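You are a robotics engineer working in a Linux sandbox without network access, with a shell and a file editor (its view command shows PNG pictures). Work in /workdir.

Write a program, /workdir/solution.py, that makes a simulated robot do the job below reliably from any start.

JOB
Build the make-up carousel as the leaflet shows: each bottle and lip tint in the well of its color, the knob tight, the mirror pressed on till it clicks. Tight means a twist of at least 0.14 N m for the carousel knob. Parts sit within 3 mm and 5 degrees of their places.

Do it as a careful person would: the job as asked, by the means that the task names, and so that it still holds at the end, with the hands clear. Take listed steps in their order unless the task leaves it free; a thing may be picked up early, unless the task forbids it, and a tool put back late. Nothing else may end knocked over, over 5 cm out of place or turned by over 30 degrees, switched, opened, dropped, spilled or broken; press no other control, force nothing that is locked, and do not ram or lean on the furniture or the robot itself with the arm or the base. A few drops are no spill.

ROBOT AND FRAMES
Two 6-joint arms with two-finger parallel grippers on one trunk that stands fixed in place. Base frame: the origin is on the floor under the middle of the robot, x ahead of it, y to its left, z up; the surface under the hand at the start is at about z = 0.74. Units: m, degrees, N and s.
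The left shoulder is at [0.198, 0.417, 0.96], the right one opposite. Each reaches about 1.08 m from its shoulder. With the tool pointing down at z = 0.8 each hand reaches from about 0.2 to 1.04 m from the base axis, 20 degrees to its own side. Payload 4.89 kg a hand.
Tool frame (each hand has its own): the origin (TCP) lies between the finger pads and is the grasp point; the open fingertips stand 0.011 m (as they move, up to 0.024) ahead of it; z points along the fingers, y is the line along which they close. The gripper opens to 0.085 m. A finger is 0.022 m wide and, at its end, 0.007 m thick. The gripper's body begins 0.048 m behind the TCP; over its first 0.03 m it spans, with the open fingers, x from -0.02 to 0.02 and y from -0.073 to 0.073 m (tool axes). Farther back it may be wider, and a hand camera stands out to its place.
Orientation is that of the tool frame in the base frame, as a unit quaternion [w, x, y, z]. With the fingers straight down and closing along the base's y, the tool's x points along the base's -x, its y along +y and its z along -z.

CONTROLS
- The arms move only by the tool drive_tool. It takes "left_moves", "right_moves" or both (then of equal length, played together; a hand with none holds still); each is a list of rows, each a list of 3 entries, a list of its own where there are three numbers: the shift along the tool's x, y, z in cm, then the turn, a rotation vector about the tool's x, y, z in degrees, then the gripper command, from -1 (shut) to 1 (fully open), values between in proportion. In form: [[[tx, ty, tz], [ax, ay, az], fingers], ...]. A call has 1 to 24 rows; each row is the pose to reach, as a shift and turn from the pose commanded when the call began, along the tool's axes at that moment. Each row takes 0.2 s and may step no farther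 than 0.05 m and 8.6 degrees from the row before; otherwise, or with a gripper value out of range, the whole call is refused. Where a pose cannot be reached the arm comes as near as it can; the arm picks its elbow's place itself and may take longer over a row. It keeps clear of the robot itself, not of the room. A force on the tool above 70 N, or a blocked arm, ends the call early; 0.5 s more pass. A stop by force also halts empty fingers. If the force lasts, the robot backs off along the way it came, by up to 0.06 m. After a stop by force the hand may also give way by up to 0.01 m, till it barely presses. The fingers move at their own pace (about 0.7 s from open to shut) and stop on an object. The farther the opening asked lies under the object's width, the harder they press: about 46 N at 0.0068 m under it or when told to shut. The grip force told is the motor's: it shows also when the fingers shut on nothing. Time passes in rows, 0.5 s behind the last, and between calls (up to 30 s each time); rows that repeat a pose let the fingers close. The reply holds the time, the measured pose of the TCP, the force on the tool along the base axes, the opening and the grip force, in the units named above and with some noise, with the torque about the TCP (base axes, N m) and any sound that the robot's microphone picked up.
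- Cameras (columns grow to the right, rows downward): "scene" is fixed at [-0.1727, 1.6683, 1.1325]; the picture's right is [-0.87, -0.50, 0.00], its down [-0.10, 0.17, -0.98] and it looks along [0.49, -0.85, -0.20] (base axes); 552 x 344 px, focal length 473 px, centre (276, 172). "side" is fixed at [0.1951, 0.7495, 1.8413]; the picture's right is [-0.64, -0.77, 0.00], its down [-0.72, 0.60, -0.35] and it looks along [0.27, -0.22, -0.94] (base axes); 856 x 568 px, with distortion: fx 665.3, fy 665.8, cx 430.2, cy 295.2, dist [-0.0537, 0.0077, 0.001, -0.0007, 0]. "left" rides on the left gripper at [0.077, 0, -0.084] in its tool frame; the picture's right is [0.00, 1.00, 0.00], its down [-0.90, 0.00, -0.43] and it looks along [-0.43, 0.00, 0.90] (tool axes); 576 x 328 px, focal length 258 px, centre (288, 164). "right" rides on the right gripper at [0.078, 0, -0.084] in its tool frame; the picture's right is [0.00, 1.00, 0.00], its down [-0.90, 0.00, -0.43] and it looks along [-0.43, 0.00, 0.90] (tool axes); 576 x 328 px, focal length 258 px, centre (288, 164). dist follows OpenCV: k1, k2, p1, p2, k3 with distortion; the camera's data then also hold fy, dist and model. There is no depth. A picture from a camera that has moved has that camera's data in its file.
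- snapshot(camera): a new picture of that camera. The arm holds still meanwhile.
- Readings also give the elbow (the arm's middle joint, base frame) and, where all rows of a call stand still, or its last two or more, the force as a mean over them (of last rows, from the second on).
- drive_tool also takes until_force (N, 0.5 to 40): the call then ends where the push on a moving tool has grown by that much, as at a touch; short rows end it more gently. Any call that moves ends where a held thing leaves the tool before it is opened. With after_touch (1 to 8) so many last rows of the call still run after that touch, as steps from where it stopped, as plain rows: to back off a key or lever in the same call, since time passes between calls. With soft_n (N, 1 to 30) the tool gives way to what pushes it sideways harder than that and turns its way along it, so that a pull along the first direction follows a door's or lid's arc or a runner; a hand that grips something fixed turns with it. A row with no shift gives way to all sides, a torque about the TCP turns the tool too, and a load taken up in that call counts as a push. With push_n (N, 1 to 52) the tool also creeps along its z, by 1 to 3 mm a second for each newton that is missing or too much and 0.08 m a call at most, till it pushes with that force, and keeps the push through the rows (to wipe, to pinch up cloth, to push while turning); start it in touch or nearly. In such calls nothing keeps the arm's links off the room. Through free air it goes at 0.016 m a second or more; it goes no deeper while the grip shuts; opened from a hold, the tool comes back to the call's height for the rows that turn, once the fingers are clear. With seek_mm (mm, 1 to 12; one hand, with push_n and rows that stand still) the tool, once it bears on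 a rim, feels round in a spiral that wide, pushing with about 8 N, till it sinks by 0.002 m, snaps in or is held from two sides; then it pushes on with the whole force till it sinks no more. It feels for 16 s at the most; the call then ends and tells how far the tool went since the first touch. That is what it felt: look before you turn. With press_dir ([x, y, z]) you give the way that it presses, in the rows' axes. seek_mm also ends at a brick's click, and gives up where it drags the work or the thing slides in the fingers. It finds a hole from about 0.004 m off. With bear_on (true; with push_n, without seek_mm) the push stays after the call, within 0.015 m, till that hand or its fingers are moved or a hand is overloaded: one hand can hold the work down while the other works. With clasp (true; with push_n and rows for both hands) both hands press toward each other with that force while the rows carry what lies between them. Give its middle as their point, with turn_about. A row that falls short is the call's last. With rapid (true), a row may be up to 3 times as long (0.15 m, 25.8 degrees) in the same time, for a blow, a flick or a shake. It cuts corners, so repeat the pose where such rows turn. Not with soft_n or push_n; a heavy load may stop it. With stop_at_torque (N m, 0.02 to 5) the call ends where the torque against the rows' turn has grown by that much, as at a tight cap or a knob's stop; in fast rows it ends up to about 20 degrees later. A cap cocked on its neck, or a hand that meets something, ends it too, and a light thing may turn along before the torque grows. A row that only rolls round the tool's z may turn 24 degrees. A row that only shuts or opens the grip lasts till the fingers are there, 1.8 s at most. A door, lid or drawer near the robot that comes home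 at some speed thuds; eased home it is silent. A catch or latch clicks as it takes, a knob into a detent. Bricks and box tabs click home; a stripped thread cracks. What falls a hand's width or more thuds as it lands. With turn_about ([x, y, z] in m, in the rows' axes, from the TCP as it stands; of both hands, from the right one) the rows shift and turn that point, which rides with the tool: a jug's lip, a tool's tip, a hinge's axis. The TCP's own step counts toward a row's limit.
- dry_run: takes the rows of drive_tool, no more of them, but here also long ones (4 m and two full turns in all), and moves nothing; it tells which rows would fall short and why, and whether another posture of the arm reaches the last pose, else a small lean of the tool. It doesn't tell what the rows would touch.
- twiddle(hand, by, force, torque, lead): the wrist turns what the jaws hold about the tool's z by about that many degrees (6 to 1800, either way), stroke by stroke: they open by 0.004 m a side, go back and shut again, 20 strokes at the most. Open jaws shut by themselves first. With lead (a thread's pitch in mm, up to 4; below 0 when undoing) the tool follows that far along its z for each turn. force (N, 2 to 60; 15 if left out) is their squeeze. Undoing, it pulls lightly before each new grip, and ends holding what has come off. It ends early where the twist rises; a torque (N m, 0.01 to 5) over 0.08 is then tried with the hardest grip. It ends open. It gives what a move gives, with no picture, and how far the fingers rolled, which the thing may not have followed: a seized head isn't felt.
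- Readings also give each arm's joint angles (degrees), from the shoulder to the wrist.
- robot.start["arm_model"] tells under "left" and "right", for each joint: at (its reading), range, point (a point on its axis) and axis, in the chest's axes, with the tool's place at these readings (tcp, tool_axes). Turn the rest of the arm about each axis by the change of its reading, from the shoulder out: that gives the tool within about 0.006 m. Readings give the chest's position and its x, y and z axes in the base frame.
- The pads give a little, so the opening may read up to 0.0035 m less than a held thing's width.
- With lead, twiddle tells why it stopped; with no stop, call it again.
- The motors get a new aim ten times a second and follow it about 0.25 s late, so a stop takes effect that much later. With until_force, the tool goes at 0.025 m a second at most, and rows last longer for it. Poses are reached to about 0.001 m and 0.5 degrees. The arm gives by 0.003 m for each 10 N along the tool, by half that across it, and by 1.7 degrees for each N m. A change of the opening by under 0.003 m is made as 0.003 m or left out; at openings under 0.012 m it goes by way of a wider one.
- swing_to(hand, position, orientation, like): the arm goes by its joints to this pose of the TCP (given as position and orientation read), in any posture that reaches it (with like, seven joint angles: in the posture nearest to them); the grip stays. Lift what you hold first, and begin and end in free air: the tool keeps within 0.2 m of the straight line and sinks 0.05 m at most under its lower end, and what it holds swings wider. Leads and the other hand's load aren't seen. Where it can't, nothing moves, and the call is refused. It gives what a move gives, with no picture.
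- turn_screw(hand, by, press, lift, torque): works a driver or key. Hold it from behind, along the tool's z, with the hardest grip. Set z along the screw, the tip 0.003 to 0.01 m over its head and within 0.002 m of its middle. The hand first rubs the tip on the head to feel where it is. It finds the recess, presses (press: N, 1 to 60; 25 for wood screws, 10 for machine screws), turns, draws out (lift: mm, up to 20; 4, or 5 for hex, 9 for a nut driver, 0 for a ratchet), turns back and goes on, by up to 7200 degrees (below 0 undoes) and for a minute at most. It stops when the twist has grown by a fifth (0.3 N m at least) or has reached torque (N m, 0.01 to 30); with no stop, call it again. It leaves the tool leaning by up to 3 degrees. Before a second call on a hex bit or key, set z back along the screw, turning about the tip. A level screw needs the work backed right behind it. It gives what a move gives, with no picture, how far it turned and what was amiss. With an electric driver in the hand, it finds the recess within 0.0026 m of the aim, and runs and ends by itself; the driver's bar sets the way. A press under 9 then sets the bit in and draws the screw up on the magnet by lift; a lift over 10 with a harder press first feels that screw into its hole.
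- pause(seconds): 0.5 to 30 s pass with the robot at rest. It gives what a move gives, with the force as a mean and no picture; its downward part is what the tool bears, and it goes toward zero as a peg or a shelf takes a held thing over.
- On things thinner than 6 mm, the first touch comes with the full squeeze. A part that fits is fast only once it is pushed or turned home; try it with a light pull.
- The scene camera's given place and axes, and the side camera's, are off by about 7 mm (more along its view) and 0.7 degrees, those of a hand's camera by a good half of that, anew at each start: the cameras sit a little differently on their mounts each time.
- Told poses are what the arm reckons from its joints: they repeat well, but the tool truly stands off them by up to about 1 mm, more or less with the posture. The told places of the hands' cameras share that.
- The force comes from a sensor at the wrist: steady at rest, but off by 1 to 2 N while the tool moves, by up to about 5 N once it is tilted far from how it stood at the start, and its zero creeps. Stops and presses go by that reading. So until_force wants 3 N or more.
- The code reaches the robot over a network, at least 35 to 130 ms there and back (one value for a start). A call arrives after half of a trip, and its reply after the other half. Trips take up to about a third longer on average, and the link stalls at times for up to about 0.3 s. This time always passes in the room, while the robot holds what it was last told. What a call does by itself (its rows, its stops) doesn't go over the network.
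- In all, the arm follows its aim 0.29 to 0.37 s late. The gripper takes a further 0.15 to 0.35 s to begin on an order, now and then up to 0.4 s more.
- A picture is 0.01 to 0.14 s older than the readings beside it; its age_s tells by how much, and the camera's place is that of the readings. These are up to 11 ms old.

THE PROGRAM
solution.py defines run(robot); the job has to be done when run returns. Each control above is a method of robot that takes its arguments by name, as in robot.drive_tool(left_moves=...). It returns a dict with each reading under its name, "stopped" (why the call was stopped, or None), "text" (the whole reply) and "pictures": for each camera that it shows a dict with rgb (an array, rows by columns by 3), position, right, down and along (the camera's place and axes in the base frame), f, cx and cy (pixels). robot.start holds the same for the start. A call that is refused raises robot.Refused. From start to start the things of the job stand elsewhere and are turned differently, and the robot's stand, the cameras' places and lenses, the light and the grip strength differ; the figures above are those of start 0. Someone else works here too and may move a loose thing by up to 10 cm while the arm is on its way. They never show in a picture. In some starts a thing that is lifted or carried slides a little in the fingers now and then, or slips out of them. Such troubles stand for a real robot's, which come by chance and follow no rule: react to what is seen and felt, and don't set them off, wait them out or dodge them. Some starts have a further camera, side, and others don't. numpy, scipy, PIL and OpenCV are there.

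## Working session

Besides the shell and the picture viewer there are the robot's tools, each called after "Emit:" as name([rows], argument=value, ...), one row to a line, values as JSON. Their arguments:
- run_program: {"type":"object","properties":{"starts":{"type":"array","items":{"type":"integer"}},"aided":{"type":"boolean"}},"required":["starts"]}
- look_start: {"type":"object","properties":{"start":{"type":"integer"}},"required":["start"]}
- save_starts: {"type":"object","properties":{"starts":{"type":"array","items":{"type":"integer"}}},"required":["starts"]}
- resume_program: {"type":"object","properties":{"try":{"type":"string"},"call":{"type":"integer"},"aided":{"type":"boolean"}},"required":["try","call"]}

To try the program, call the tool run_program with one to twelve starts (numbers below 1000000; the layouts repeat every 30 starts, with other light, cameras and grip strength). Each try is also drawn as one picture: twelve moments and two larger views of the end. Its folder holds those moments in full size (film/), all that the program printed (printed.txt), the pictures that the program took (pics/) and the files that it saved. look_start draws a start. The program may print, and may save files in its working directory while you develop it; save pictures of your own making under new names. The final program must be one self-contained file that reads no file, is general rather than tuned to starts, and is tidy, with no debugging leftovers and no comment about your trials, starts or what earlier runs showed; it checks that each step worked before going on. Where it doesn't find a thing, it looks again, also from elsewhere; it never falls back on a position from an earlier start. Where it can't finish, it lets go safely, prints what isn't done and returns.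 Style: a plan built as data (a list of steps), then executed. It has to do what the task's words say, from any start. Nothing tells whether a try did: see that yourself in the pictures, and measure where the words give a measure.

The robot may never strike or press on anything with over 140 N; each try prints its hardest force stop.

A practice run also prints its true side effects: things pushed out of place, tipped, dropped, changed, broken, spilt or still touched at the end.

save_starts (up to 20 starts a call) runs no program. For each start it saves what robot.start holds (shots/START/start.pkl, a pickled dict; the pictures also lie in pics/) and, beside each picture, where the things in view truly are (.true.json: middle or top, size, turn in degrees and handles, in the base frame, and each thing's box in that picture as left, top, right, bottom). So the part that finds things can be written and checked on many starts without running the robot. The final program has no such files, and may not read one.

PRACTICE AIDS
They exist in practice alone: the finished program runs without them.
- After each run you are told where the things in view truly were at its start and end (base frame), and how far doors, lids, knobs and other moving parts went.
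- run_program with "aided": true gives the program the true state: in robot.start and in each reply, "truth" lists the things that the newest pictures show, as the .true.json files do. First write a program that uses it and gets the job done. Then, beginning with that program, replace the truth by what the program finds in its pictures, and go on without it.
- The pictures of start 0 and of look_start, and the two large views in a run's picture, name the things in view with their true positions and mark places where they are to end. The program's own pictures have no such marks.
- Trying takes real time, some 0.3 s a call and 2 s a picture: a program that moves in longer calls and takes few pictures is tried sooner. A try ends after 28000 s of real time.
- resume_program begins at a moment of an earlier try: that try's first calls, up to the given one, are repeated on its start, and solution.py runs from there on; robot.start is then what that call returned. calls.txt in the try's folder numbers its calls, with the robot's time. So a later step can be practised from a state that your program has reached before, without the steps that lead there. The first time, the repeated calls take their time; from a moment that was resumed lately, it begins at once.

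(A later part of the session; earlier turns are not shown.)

Emit:
run_program(starts=[31,32,33,39,41,42,43,45,46,47], aided=true)

```text
start 31: the program ran to its end; ended at 1304 s after 887 calls; force stops 0; side effects: none; picture: runs/033_start31/film.png
truly, at the start (base frame, m): carousel foot middle [0.774, 0.16, 0.829], turned -135.0 degrees; turntable bearing middle [0.735, 0.388, 0.752], turned -163.0 degrees; large carousel tier middle [0.95, 0.315, 0.765], turned -135.0 degrees; carousel divider middle [0.509, -0.064, 0.773], turned -135.0 degrees; carousel divider middle [0.535, -0.089, 0.773], turned -135.0 degrees; carousel divider middle [0.56, -0.115, 0.773], turned -135.0 degrees; carousel divider middle [0.585, -0.14, 0.773], turned -135.0 degrees; red nail lacquer middle [0.675, 0.244, 0.779], turned 154.0 degrees; teal nail lacquer middle [0.887, 0.516, 0.779], turned 167.0 degrees; yellow nail lacquer middle [0.716, 0.283, 0.779], turned -133.0 degrees; blue nail lacquer middle [0.876, 0.439, 0.779], turned -135.0 degrees; carousel spacer middle [0.561, 0.006, 0.771], turned -160.0 degrees; small carousel tier middle [0.682, -0.003, 0.767], turned -135.0 degrees; pink lip tint middle [0.387, 0.017, 0.781], turned 138.0 degrees; orange lip tint middle [0.615, 0.273, 0.781], turned 146.0 degrees; purple lip tint middle [0.438, 0.074, 0.781], turned -111.0 degrees
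truly, at the end (base frame, m): carousel foot middle [0.774, 0.16, 0.829], turned -135.0 degrees; turntable bearing middle [0.774, 0.16, 0.772], turned 167.0 degrees; large carousel tier middle [0.774, 0.16, 0.794], turned -134.0 degrees; carousel divider middle [0.735, 0.119, 0.807], turned -134.0 degrees; carousel divider middle [0.734, 0.199, 0.807], turned 135.0 degrees; carousel divider middle [0.815, 0.12, 0.807], turned 135.0 degrees; carousel divider middle [0.814, 0.2, 0.807], turned 46.0 degrees; red nail lacquer middle [0.775, 0.095, 0.813], turned 125.0 degrees; teal nail lacquer middle [0.839, 0.16, 0.813], turned 138.0 degrees; yellow nail lacquer middle [0.774, 0.225, 0.813], turned -163.0 degrees; blue nail lacquer middle [0.709, 0.159, 0.813], turned -167.0 degrees; carousel spacer middle [0.733, 0.141, 0.797], turned 138.0 degrees; small carousel tier middle [0.942, 0.386, 0.767], turned -90.0 degrees; pink lip tint middle [0.388, 0.017, 0.781], turned 138.0 degrees; orange lip tint middle [0.454, -0.01, 0.781], turned 116.0 degrees; purple lip tint middle [0.438, 0.074, 0.781], turned -111.0 degrees
11 CPs ['Trying again: forced drop of divider.', 'Trying again: forced drop of spacer.', 'Trying again: the spacer is not on its seat.', 'Stopping: the spacer could not be put in its place. Not done: spacer, small tier, washer, knob, pink tint, orange tint, purple tint, brown tint, mirror.']

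start 32: the program ran to its end; ended at 708 s after 496 calls; force stops 0; side effects: none; picture: runs/033_start32/film.png
truly, at the start (base frame, m): carousel foot middle [0.774, -0.052, 0.829], turned -135.0 degrees; turntable bearing middle [0.721, 0.139, 0.752], turned 104.0 degrees; large carousel tier middle [0.95, 0.103, 0.765], turned -135.0 degrees; carousel divider middle [0.509, -0.276, 0.773], turned -135.0 degrees; carousel divider middle [0.535, -0.301, 0.773], turned -135.0 degrees; carousel divider middle [0.56, -0.327, 0.773], turned -135.0 degrees; carousel divider middle [0.585, -0.352, 0.773], turned -135.0 degrees; red nail lacquer middle [0.617, 0.066, 0.779], turned -177.0 degrees; teal nail lacquer middle [0.836, 0.267, 0.779], turned 142.0 degrees; yellow nail lacquer middle [0.518, -0.042, 0.779], turned 142.0 degrees; blue nail lacquer middle [0.948, 0.283, 0.779], turned -61.0 degrees; carousel spacer middle [0.595, -0.032, 0.771], turned -103.0 degrees; small carousel tier middle [0.66, -0.185, 0.767], turned 135.0 degrees; pink lip tint middle [0.537, 0.008, 0.773], turned 105.0 degrees; orange lip tint middle [0.697, 0.078, 0.781], turned -144.0 degrees; purple lip tint middle [0.68, 0.026, 0.781], turned 50.0 degrees
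truly, at the end (base frame, m): carousel foot middle [0.774, -0.053, 0.829], turned -135.0 degrees; turntable bearing middle [0.774, -0.053, 0.773], turned 149.0 degrees; large carousel tier middle [0.774, -0.053, 0.794], turned -135.0 degrees; carousel divider middle [0.735, -0.093, 0.807], turned 45.0 degrees; carousel divider middle [0.814, -0.093, 0.807], turned -45.0 degrees; carousel divider middle [0.732, -0.011, 0.81], turned 135.0 degrees; carousel divider middle [0.815, -0.013, 0.807], turned -135.0 degrees; red nail lacquer middle [0.618, 0.066, 0.779], turned -177.0 degrees; teal nail lacquer middle [0.836, 0.267, 0.779], turned 142.0 degrees; yellow nail lacquer middle [0.518, -0.043, 0.779], turned 142.0 degrees; blue nail lacquer middle [0.948, 0.283, 0.779], turned -61.0 degrees; carousel spacer middle [0.595, -0.032, 0.771], turned -103.0 degrees; small carousel tier middle [0.661, -0.185, 0.767], turned 135.0 degrees; pink lip tint middle [0.537, 0.008, 0.773], turned 105.0 degrees; orange lip tint middle [0.697, 0.078, 0.781], turned -144.0 degrees; purple lip tint middle [0.68, 0.026, 0.781], turned 50.0 degrees
6 CPs ['Trying again: the bearing has slipped out of the fingers.', 'Trying again: forced drop of divider.', 'Trying again: the divider is not on its seat.', 'Stopping: the divider does not go home. Not done: divider, red bottle, teal bottle, yellow bottle, blue bottle, spacer, small tier, washer, knob, pink tint, orange tint, purple tint, brown tint, mirror.']

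start 33: the program ran to its end; ended at 700 s after 454 calls; force stops 0; side effects: none; picture: runs/033_start33/film.png
truly, at the start (base frame, m): carousel foot middle [0.484, 0.46, 0.829], turned -90.0 degrees; turntable bearing middle [0.304, 0.601, 0.752], turned -18.0 degrees; large carousel tier middle [0.499, 0.695, 0.765], turned -90.0 degrees; carousel divider middle [0.455, 0.115, 0.773], turned -90.0 degrees; carousel divider middle [0.491, 0.115, 0.773], turned -90.0 degrees; carousel divider middle [0.527, 0.115, 0.773], turned -90.0 degrees; carousel divider middle [0.563, 0.115, 0.773], turned -90.0 degrees; red nail lacquer middle [0.326, 0.348, 0.779], turned -33.0 degrees; teal nail lacquer middle [0.297, 0.677, 0.779], turned 103.0 degrees; yellow nail lacquer middle [0.368, 0.221, 0.779], turned -43.0 degrees; blue nail lacquer middle [0.338, 0.78, 0.779], turned -176.0 degrees; carousel spacer middle [0.422, 0.21, 0.771], turned -176.0 degrees; small carousel tier middle [0.534, 0.28, 0.767], turned -90.0 degrees; pink lip tint middle [0.349, 0.411, 0.781], turned -149.0 degrees; orange lip tint middle [0.289, 0.418, 0.781], turned -59.0 degrees; purple lip tint middle [0.373, 0.589, 0.781], turned 74.0 degrees
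truly, at the end (base frame, m): carousel foot middle [0.484, 0.46, 0.829], turned -90.0 degrees; turntable bearing middle [0.484, 0.46, 0.772], turned -37.0 degrees; large carousel tier middle [0.484, 0.46, 0.794], turned -88.0 degrees; carousel divider middle [0.486, 0.404, 0.807], turned 92.0 degrees; carousel divider middle [0.541, 0.464, 0.807], turned 2.0 degrees; carousel divider middle [0.482, 0.517, 0.807], turned -88.0 degrees; carousel divider middle [0.428, 0.458, 0.807], turned -178.0 degrees; red nail lacquer middle [0.532, 0.416, 0.813], turned 136.0 degrees; teal nail lacquer middle [0.297, 0.677, 0.779], turned 103.0 degrees; yellow nail lacquer middle [0.368, 0.221, 0.779], turned -43.0 degrees; blue nail lacquer middle [0.338, 0.78, 0.779], turned -176.0 degrees; carousel spacer middle [0.422, 0.21, 0.771], turned -176.0 degrees; small carousel tier middle [0.534, 0.28, 0.767], turned -90.0 degrees; pink lip tint middle [0.349, 0.411, 0.781], turned -149.0 degrees; orange lip tint middle [0.289, 0.418, 0.781], turned -59.0 degrees; purple lip tint middle [0.373, 0.589, 0.781], turned 74.0 degrees
8 CPs ['Trying again: no way to the teal bottle.', 'Trying again: no way to the teal bottle.', 'Trying again: no way to the teal bottle.', 'Stopping: the teal bottle could not be put in its place. Not done: teal bottle, yellow bottle, blue bottle, spacer, small tier, washer, knob, pink tint, orange tint, purple tint, brown tint, mirror.']

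start 39: the program ran to its end; ended at 925 s after 653 calls; force stops 0; side effects: none; picture: runs/033_start39/film.png
truly, at the start (base frame, m): carousel foot middle [0.758, 0.175, 0.829], turned 114.0 degrees; turntable bearing middle [0.767, 0.358, 0.752], turned -135.0 degrees; large carousel tier middle [0.95, 0.315, 0.765], turned -135.0 degrees; carousel divider middle [0.509, -0.064, 0.773], turned -135.0 degrees; carousel divider middle [0.535, -0.089, 0.773], turned -135.0 degrees; carousel divider middle [0.56, -0.115, 0.773], turned -135.0 degrees; carousel divider middle [0.585, -0.14, 0.773], turned -135.0 degrees; red nail lacquer middle [0.584, 0.137, 0.779], turned -4.0 degrees; teal nail lacquer middle [0.784, 0.422, 0.779], turned 2.0 degrees; yellow nail lacquer middle [0.523, 0.151, 0.779], turned 129.0 degrees; blue nail lacquer middle [0.844, 0.445, 0.779], turned -99.0 degrees; carousel spacer middle [0.583, 0.308, 0.752], turned 45.0 degrees; small carousel tier middle [0.637, -0.025, 0.767], turned -24.0 degrees; pink lip tint middle [0.596, 0.19, 0.781], turned 77.0 degrees; orange lip tint middle [0.451, 0.168, 0.749], turned 38.0 degrees; purple lip tint middle [0.673, 0.328, 0.781], turned -3.0 degrees
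truly, at the end (base frame, m): carousel foot middle [0.758, 0.175, 0.829], turned 114.0 degrees; turntable bearing middle [0.758, 0.175, 0.772], turned -166.0 degrees; large carousel tier middle [0.758, 0.175, 0.794], turned -134.0 degrees; carousel divider middle [0.719, 0.134, 0.807], turned -134.0 degrees; carousel divider middle [0.799, 0.135, 0.807], turned -44.0 degrees; carousel divider middle [0.797, 0.216, 0.807], turned 46.0 degrees; carousel divider middle [0.717, 0.214, 0.807], turned 136.0 degrees; red nail lacquer middle [0.759, 0.11, 0.813], turned -18.0 degrees; teal nail lacquer middle [0.849, 0.249, 0.762], turned 155.0 degrees; yellow nail lacquer middle [0.523, 0.151, 0.779], turned 129.0 degrees; blue nail lacquer middle [0.83, 0.458, 0.779], turned -99.0 degrees; carousel spacer middle [0.583, 0.308, 0.752], turned 45.0 degrees; small carousel tier middle [0.681, -0.001, 0.767], turned 0.0 degrees; pink lip tint middle [0.915, 0.55, 0.781], turned 107.0 degrees; orange lip tint middle [0.451, 0.168, 0.749], turned 38.0 degrees; purple lip tint middle [0.455, -0.009, 0.781], turned -32.0 degrees
8 CPs ['Trying again: forced drop of divider.', 'Trying again: forced drop of teal bottle.', 'Stopping: the teal bottle could not be put in its place. Not done: teal bottle, yellow bottle, blue bottle, spacer, small tier, washer, knob, pink tint, orange tint, purple tint, brown tint, mirror.']

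start 41: the program ran to its end; ended at 1480 s after 937 calls; force stops 0; side effects: none; picture: runs/033_start41/film.png
truly, at the start (base frame, m): carousel foot middle [0.754, -0.062, 0.829], turned -135.0 degrees; turntable bearing middle [0.697, 0.141, 0.752], turned -2.0 degrees; large carousel tier middle [0.962, 0.111, 0.765], turned -141.0 degrees; carousel divider middle [0.489, -0.285, 0.773], turned -135.0 degrees; carousel divider middle [0.514, -0.31, 0.773], turned -135.0 degrees; carousel divider middle [0.539, -0.336, 0.773], turned -135.0 degrees; carousel divider middle [0.565, -0.361, 0.773], turned -135.0 degrees; red nail lacquer middle [0.519, -0.022, 0.779], turned -131.0 degrees; teal nail lacquer middle [0.772, 0.23, 0.779], turned -9.0 degrees; yellow nail lacquer middle [0.567, -0.081, 0.779], turned 100.0 degrees; blue nail lacquer middle [0.881, 0.221, 0.779], turned -43.0 degrees; carousel spacer middle [0.622, -0.128, 0.771], turned -97.0 degrees; small carousel tier middle [0.661, -0.225, 0.767], turned -135.0 degrees; pink lip tint middle [0.648, 0.045, 0.781], turned -146.0 degrees; orange lip tint middle [0.58, 0.044, 0.781], turned 50.0 degrees; purple lip tint middle [0.464, -0.14, 0.781], turned -61.0 degrees
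truly, at the end (base frame, m): carousel foot middle [0.754, -0.062, 0.829], turned -135.0 degrees; turntable bearing middle [0.754, -0.063, 0.772], turned 12.0 degrees; large carousel tier middle [0.754, -0.062, 0.794], turned -135.0 degrees; carousel divider middle [0.715, -0.02, 0.807], turned 135.0 degrees; carousel divider middle [0.713, -0.102, 0.807], turned 44.0 degrees; carousel divider middle [0.794, -0.102, 0.807], turned -46.0 degrees; carousel divider middle [0.795, -0.022, 0.807], turned -135.0 degrees; red nail lacquer middle [0.754, -0.127, 0.813], turned -148.0 degrees; teal nail lacquer middle [0.819, -0.063, 0.813], turned -39.0 degrees; yellow nail lacquer middle [0.755, 0.003, 0.813], turned 100.0 degrees; blue nail lacquer middle [0.69, -0.061, 0.813], turned -79.0 degrees; carousel spacer middle [0.712, -0.044, 0.798], turned 78.0 degrees; small carousel tier middle [0.925, 0.165, 0.767], turned 180.0 degrees; pink lip tint middle [0.896, 0.327, 0.781], turned -131.0 degrees; orange lip tint middle [0.513, -0.054, 0.781], turned 47.0 degrees; purple lip tint middle [0.464, -0.14, 0.781], turned -61.0 degrees
11 CPs ['Trying again: forced drop of divider.', 'Trying again: forced drop of spacer.', 'Stopping: the spacer could not be put in its place. Not done: spacer, small tier, washer, knob, pink tint, orange tint, purple tint, brown tint, mirror.']

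start 42: the program ran to its end; ended at 800 s after 603 calls; force stops 0; side effects: none; picture: runs/033_start42/film.png
truly, at the start (base frame, m): carousel foot middle [0.774, -0.052, 0.829], turned -135.0 degrees; turntable bearing middle [0.804, 0.146, 0.752], turned -61.0 degrees; large carousel tier middle [0.95, 0.103, 0.765], turned -135.0 degrees; carousel divider middle [0.509, -0.276, 0.773], turned -135.0 degrees; carousel divider middle [0.535, -0.301, 0.773], turned -135.0 degrees; carousel divider middle [0.56, -0.327, 0.773], turned -135.0 degrees; carousel divider middle [0.585, -0.352, 0.773], turned -135.0 degrees; red nail lacquer middle [0.676, 0.132, 0.779], turned 28.0 degrees; teal nail lacquer middle [0.798, 0.226, 0.779], turned -130.0 degrees; yellow nail lacquer middle [0.428, -0.117, 0.779], turned 23.0 degrees; blue nail lacquer middle [0.923, 0.259, 0.779], turned 89.0 degrees; carousel spacer middle [0.629, -0.098, 0.771], turned -135.0 degrees; small carousel tier middle [0.663, -0.256, 0.767], turned -148.0 degrees; pink lip tint middle [0.513, -0.064, 0.781], turned 108.0 degrees; orange lip tint middle [0.541, -0.011, 0.781], turned -108.0 degrees; purple lip tint middle [0.6, -0.057, 0.781], turned 61.0 degrees
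truly, at the end (base frame, m): carousel foot middle [0.774, -0.052, 0.829], turned -135.0 degrees; turntable bearing middle [0.774, -0.052, 0.772], turned -52.0 degrees; large carousel tier middle [0.773, -0.052, 0.794], turned -146.0 degrees; carousel divider middle [0.995, 0.119, 0.75], turned 90.0 degrees; carousel divider middle [0.726, -0.084, 0.807], turned 34.0 degrees; carousel divider middle [0.805, -0.099, 0.807], turned -56.0 degrees; carousel divider middle [0.821, -0.021, 0.807], turned -146.0 degrees; red nail lacquer middle [0.548, -0.107, 0.779], turned 14.0 degrees; teal nail lacquer middle [0.798, 0.226, 0.779], turned -130.0 degrees; yellow nail lacquer middle [0.429, -0.117, 0.779], turned 23.0 degrees; blue nail lacquer middle [0.924, 0.259, 0.779], turned 89.0 degrees; carousel spacer middle [0.484, -0.112, 0.771], turned -90.0 degrees; small carousel tier middle [0.663, -0.256, 0.767], turned -148.0 degrees; pink lip tint middle [0.514, -0.064, 0.781], turned 108.0 degrees; orange lip tint middle [0.541, -0.011, 0.781], turned -108.0 degrees; purple lip tint middle [0.646, 0.07, 0.781], turned 76.0 degrees
6 CPs ['Trying again: forced drop of divider.', 'Trying again: the washer is no longer where it was.', 'Trying again: the divider is no longer where it was.', 'Stopping: the divider could not be put in its place. Not done: divider, red bottle, teal bottle, yellow bottle, blue bottle, spacer, small tier, washer, knob, pink tint, orange tint, purple tint, brown tint, mirror.']

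start 43: the program ran to its end; ended at 1014 s after 667 calls; force stops 0; side effects: none; picture: runs/033_start43/film.png
truly, at the start (base frame, m): carousel foot middle [0.849, 0.113, 0.829], turned 112.0 degrees; turntable bearing middle [0.786, 0.28, 0.752], turned -102.0 degrees; large carousel tier middle [1.021, 0.245, 0.765], turned -135.0 degrees; carousel divider middle [0.58, -0.134, 0.773], turned -135.0 degrees; carousel divider middle [0.605, -0.16, 0.773], turned -135.0 degrees; carousel divider middle [0.631, -0.185, 0.773], turned -135.0 degrees; carousel divider middle [0.656, -0.211, 0.773], turned -135.0 degrees; red nail lacquer middle [0.707, 0.202, 0.779], turned -72.0 degrees; teal nail lacquer middle [0.957, 0.452, 0.779], turned -74.0 degrees; yellow nail lacquer middle [0.717, 0.037, 0.779], turned -5.0 degrees; blue nail lacquer middle [0.993, 0.398, 0.779], turned -167.0 degrees; carousel spacer middle [0.52, 0.045, 0.771], turned -107.0 degrees; small carousel tier middle [0.752, -0.074, 0.767], turned -135.0 degrees; pink lip tint middle [0.49, -0.016, 0.781], turned 98.0 degrees; orange lip tint middle [0.593, 0.03, 0.781], turned 131.0 degrees; purple lip tint middle [0.759, 0.22, 0.781], turned 101.0 degrees
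truly, at the end (base frame, m): carousel foot middle [0.849, 0.113, 0.829], turned 112.0 degrees; turntable bearing middle [0.849, 0.113, 0.772], turned -60.0 degrees; large carousel tier middle [0.849, 0.113, 0.794], turned -150.0 degrees; carousel divider middle [0.8, 0.086, 0.807], turned -150.0 degrees; carousel divider middle [0.826, 0.165, 0.796], turned -65.0 degrees; carousel divider middle [0.877, 0.063, 0.807], turned 120.0 degrees; carousel divider middle [0.899, 0.141, 0.807], turned 30.0 degrees; red nail lacquer middle [1.035, 0.253, 0.779], turned -87.0 degrees; teal nail lacquer middle [0.957, 0.452, 0.779], turned -74.0 degrees; yellow nail lacquer middle [0.724, 0.211, 0.779], turned 15.0 degrees; blue nail lacquer middle [0.994, 0.398, 0.779], turned -167.0 degrees; carousel spacer middle [0.521, 0.045, 0.771], turned -107.0 degrees; small carousel tier middle [0.752, -0.074, 0.767], turned -135.0 degrees; pink lip tint middle [0.49, -0.016, 0.781], turned 98.0 degrees; orange lip tint middle [0.593, 0.03, 0.781], turned 131.0 degrees; purple lip tint middle [0.865, 0.359, 0.781], turned 100.0 degrees
6 CPs ['Trying again: forced drop of divider.', 'Trying again: the divider is not on its seat.', 'Trying again: the divider has slipped out of the fingers.', 'Stopping: the divider could not be put in its place. Not done: divider, red bottle, teal bottle, yellow bottle, blue bottle, spacer, small tier, washer, knob, pink tint, orange tint, purple tint, brown tint, mirror.']

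start 45: the program ran to its end; ended at 1107 s after 935 calls; force stops 0; side effects: none; picture: runs/033_start45/film.png
truly, at the start (base frame, m): carousel foot middle [0.844, -0.052, 0.829], turned -135.0 degrees; turntable bearing middle [0.811, 0.155, 0.752], turned 31.0 degrees; large carousel tier middle [1.021, 0.103, 0.765], turned -135.0 degrees; carousel divider middle [0.58, -0.276, 0.773], turned -135.0 degrees; carousel divider middle [0.605, -0.301, 0.773], turned -135.0 degrees; carousel divider middle [0.631, -0.327, 0.773], turned -135.0 degrees; carousel divider middle [0.656, -0.352, 0.773], turned -135.0 degrees; red nail lacquer middle [0.646, -0.045, 0.779], turned -135.0 degrees; teal nail lacquer middle [0.911, 0.175, 0.779], turned -56.0 degrees; yellow nail lacquer middle [0.569, -0.101, 0.779], turned -175.0 degrees; blue nail lacquer middle [0.96, 0.281, 0.779], turned 104.0 degrees; carousel spacer middle [0.626, -0.19, 0.771], turned 171.0 degrees; small carousel tier middle [0.767, -0.204, 0.767], turned -142.0 degrees; pink lip tint middle [0.626, -0.108, 0.781], turned 88.0 degrees; orange lip tint middle [0.743, 0.008, 0.781], turned 158.0 degrees; purple lip tint middle [0.665, -0.007, 0.781], turned -64.0 degrees
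truly, at the end (base frame, m): carousel foot middle [0.844, -0.052, 0.829], turned -135.0 degrees; turntable bearing middle [0.844, -0.052, 0.772], turned -8.0 degrees; large carousel tier middle [0.844, -0.052, 0.794], turned -131.0 degrees; carousel divider middle [0.807, -0.094, 0.807], turned 49.0 degrees; carousel divider middle [0.886, -0.089, 0.807], turned -41.0 degrees; carousel divider middle [0.614, -0.309, 0.76], turned -135.0 degrees; carousel divider middle [0.881, -0.008, 0.807], turned -132.0 degrees; red nail lacquer middle [0.646, -0.045, 0.779], turned -135.0 degrees; teal nail lacquer middle [0.911, 0.175, 0.779], turned -56.0 degrees; yellow nail lacquer middle [0.569, -0.101, 0.779], turned -175.0 degrees; blue nail lacquer middle [0.96, 0.282, 0.779], turned 104.0 degrees; carousel spacer middle [0.626, -0.189, 0.771], turned 171.0 degrees; small carousel tier middle [0.767, -0.204, 0.767], turned -142.0 degrees; pink lip tint middle [0.626, -0.108, 0.781], turned 88.0 degrees; orange lip tint middle [0.743, 0.008, 0.781], turned 158.0 degrees; purple lip tint middle [0.665, -0.007, 0.781], turned -64.0 degrees
6 CPs ['Trying again: the divider is nowhere to be seen.', 'Trying again: the divider is nowhere to be seen.', 'Trying again: the divider is nowhere to be seen.', 'Stopping: the divider could not be put in its place. Not done: divider, red bottle, teal bottle, yellow bottle, blue bottle, spacer, small tier, washer, knob, pink tint, orange tint, purple tint, brown tint, mirror.']

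start 46: the program ran to its end; ended at 938 s after 828 calls; force stops 0; side effects: none; picture: runs/033_start46/film.png
truly, at the start (base frame, m): carousel foot middle [0.434, 0.56, 0.829], turned -90.0 degrees; turntable bearing middle [0.215, 0.611, 0.749], turned 83.0 degrees; large carousel tier middle [0.449, 0.795, 0.765], turned -90.0 degrees; carousel divider middle [0.405, 0.215, 0.773], turned -90.0 degrees; carousel divider middle [0.441, 0.215, 0.773], turned -90.0 degrees; carousel divider middle [0.477, 0.215, 0.773], turned -90.0 degrees; carousel divider middle [0.513, 0.215, 0.773], turned -90.0 degrees; red nail lacquer middle [0.386, 0.29, 0.779], turned 123.0 degrees; teal nail lacquer middle [0.29, 0.736, 0.779], turned -52.0 degrees; yellow nail lacquer middle [0.339, 0.416, 0.779], turned -170.0 degrees; blue nail lacquer middle [0.302, 0.861, 0.779], turned 28.0 degrees; carousel spacer middle [0.275, 0.434, 0.771], turned 18.0 degrees; small carousel tier middle [0.475, 0.397, 0.767], turned 21.0 degrees; pink lip tint middle [0.251, 0.386, 0.781], turned 1.0 degrees; orange lip tint middle [0.284, 0.63, 0.781], turned -90.0 degrees; purple lip tint middle [0.295, 0.575, 0.781], turned -38.0 degrees
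truly, at the end (base frame, m): carousel foot middle [0.434, 0.56, 0.829], turned -90.0 degrees; turntable bearing middle [0.434, 0.559, 0.772], turned 113.0 degrees; large carousel tier middle [0.435, 0.56, 0.794], turned -89.0 degrees; carousel divider middle [0.435, 0.502, 0.807], turned 91.0 degrees; carousel divider middle [0.624, 0.51, 0.77], turned -57.0 degrees; carousel divider middle [0.492, 0.561, 0.807], turned -180.0 degrees; carousel divider middle [0.434, 0.617, 0.807], turned -89.0 degrees; red nail lacquer middle [0.386, 0.29, 0.779], turned 123.0 degrees; teal nail lacquer middle [0.29, 0.736, 0.779], turned -52.0 degrees; yellow nail lacquer middle [0.339, 0.416, 0.779], turned -171.0 degrees; blue nail lacquer middle [0.302, 0.861, 0.779], turned 28.0 degrees; carousel spacer middle [0.275, 0.434, 0.771], turned 18.0 degrees; small carousel tier middle [0.475, 0.397, 0.767], turned 21.0 degrees; pink lip tint middle [0.251, 0.386, 0.781], turned 0.0 degrees; orange lip tint middle [0.284, 0.63, 0.781], turned -90.0 degrees; purple lip tint middle [0.295, 0.575, 0.781], turned -38.0 degrees
6 CPs ['Trying again: the divider is nowhere to be seen.', 'Trying again: the divider is nowhere to be seen.', 'Trying again: the divider is nowhere to be seen.', 'Stopping: the divider could not be put in its place. Not done: divider, red bottle, teal bottle, yellow bottle, blue bottle, spacer, small tier, washer, knob, pink tint, orange tint, purple tint, brown tint, mirror.']

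start 47: the program ran to its end; ended at 39 s after 21 calls; force stops 0; side effects: none; picture: runs/033_start47/film.png
truly, at the start (base frame, m): carousel foot middle [0.844, 0.089, 0.829], turned -135.0 degrees; turntable bearing middle [0.738, 0.27, 0.752], turned -157.0 degrees; large carousel tier middle [1.021, 0.245, 0.765], turned -135.0 degrees; carousel divider middle [0.58, -0.134, 0.773], turned -135.0 degrees; carousel divider middle [0.605, -0.16, 0.773], turned -135.0 degrees; carousel divider middle [0.631, -0.185, 0.773], turned -135.0 degrees; carousel divider middle [0.656, -0.211, 0.773], turned -135.0 degrees; red nail lacquer middle [0.689, 0.069, 0.779], turned 31.0 degrees; teal nail lacquer middle [0.973, 0.453, 0.779], turned 32.0 degrees; yellow nail lacquer middle [0.687, 0.206, 0.779], turned -69.0 degrees; blue nail lacquer middle [0.944, 0.401, 0.779], turned 149.0 degrees; carousel spacer middle [0.618, -0.042, 0.771], turned -168.0 degrees; small carousel tier middle [0.752, -0.074, 0.767], turned -135.0 degrees; pink lip tint middle [0.53, 0.071, 0.773], turned -51.0 degrees; orange lip tint middle [0.71, 0.021, 0.781], turned -123.0 degrees; purple lip tint middle [0.571, 0.088, 0.781], turned 25.0 degrees
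truly, at the end (base frame, m): carousel foot middle [0.844, 0.089, 0.829], turned -135.0 degrees; turntable bearing middle [0.738, 0.27, 0.752], turned -157.0 degrees; large carousel tier middle [1.021, 0.245, 0.765], turned -135.0 degrees; carousel divider middle [0.58, -0.134, 0.773], turned -135.0 degrees; carousel divider middle [0.605, -0.16, 0.773], turned -135.0 degrees; carousel divider middle [0.631, -0.185, 0.773], turned -135.0 degrees; carousel divider middle [0.656, -0.211, 0.773], turned -135.0 degrees; red nail lacquer middle [0.689, 0.069, 0.779], turned 31.0 degrees; teal nail lacquer middle [0.973, 0.453, 0.779], turned 32.0 degrees; yellow nail lacquer middle [0.687, 0.206, 0.779], turned -69.0 degrees; blue nail lacquer middle [0.944, 0.401, 0.779], turned 149.0 degrees; carousel spacer middle [0.618, -0.042, 0.771], turned -168.0 degrees; small carousel tier middle [0.752, -0.074, 0.767], turned -135.0 degrees; pink lip tint middle [0.53, 0.071, 0.773], turned -51.0 degrees; orange lip tint middle [0.71, 0.021, 0.781], turned -123.0 degrees; purple lip tint middle [0.571, 0.088, 0.781], turned 25.0 degrees
0 CPs ['Stopping: the tray is nowhere to be seen. Not done: bearing, large tier, divider, divider, divider, divider, red bottle, teal bottle, yellow bottle, blue bottle, spacer, small tier, washer, knob, pink tint, orange tint, purple tint, brown tint, mirror.']
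```

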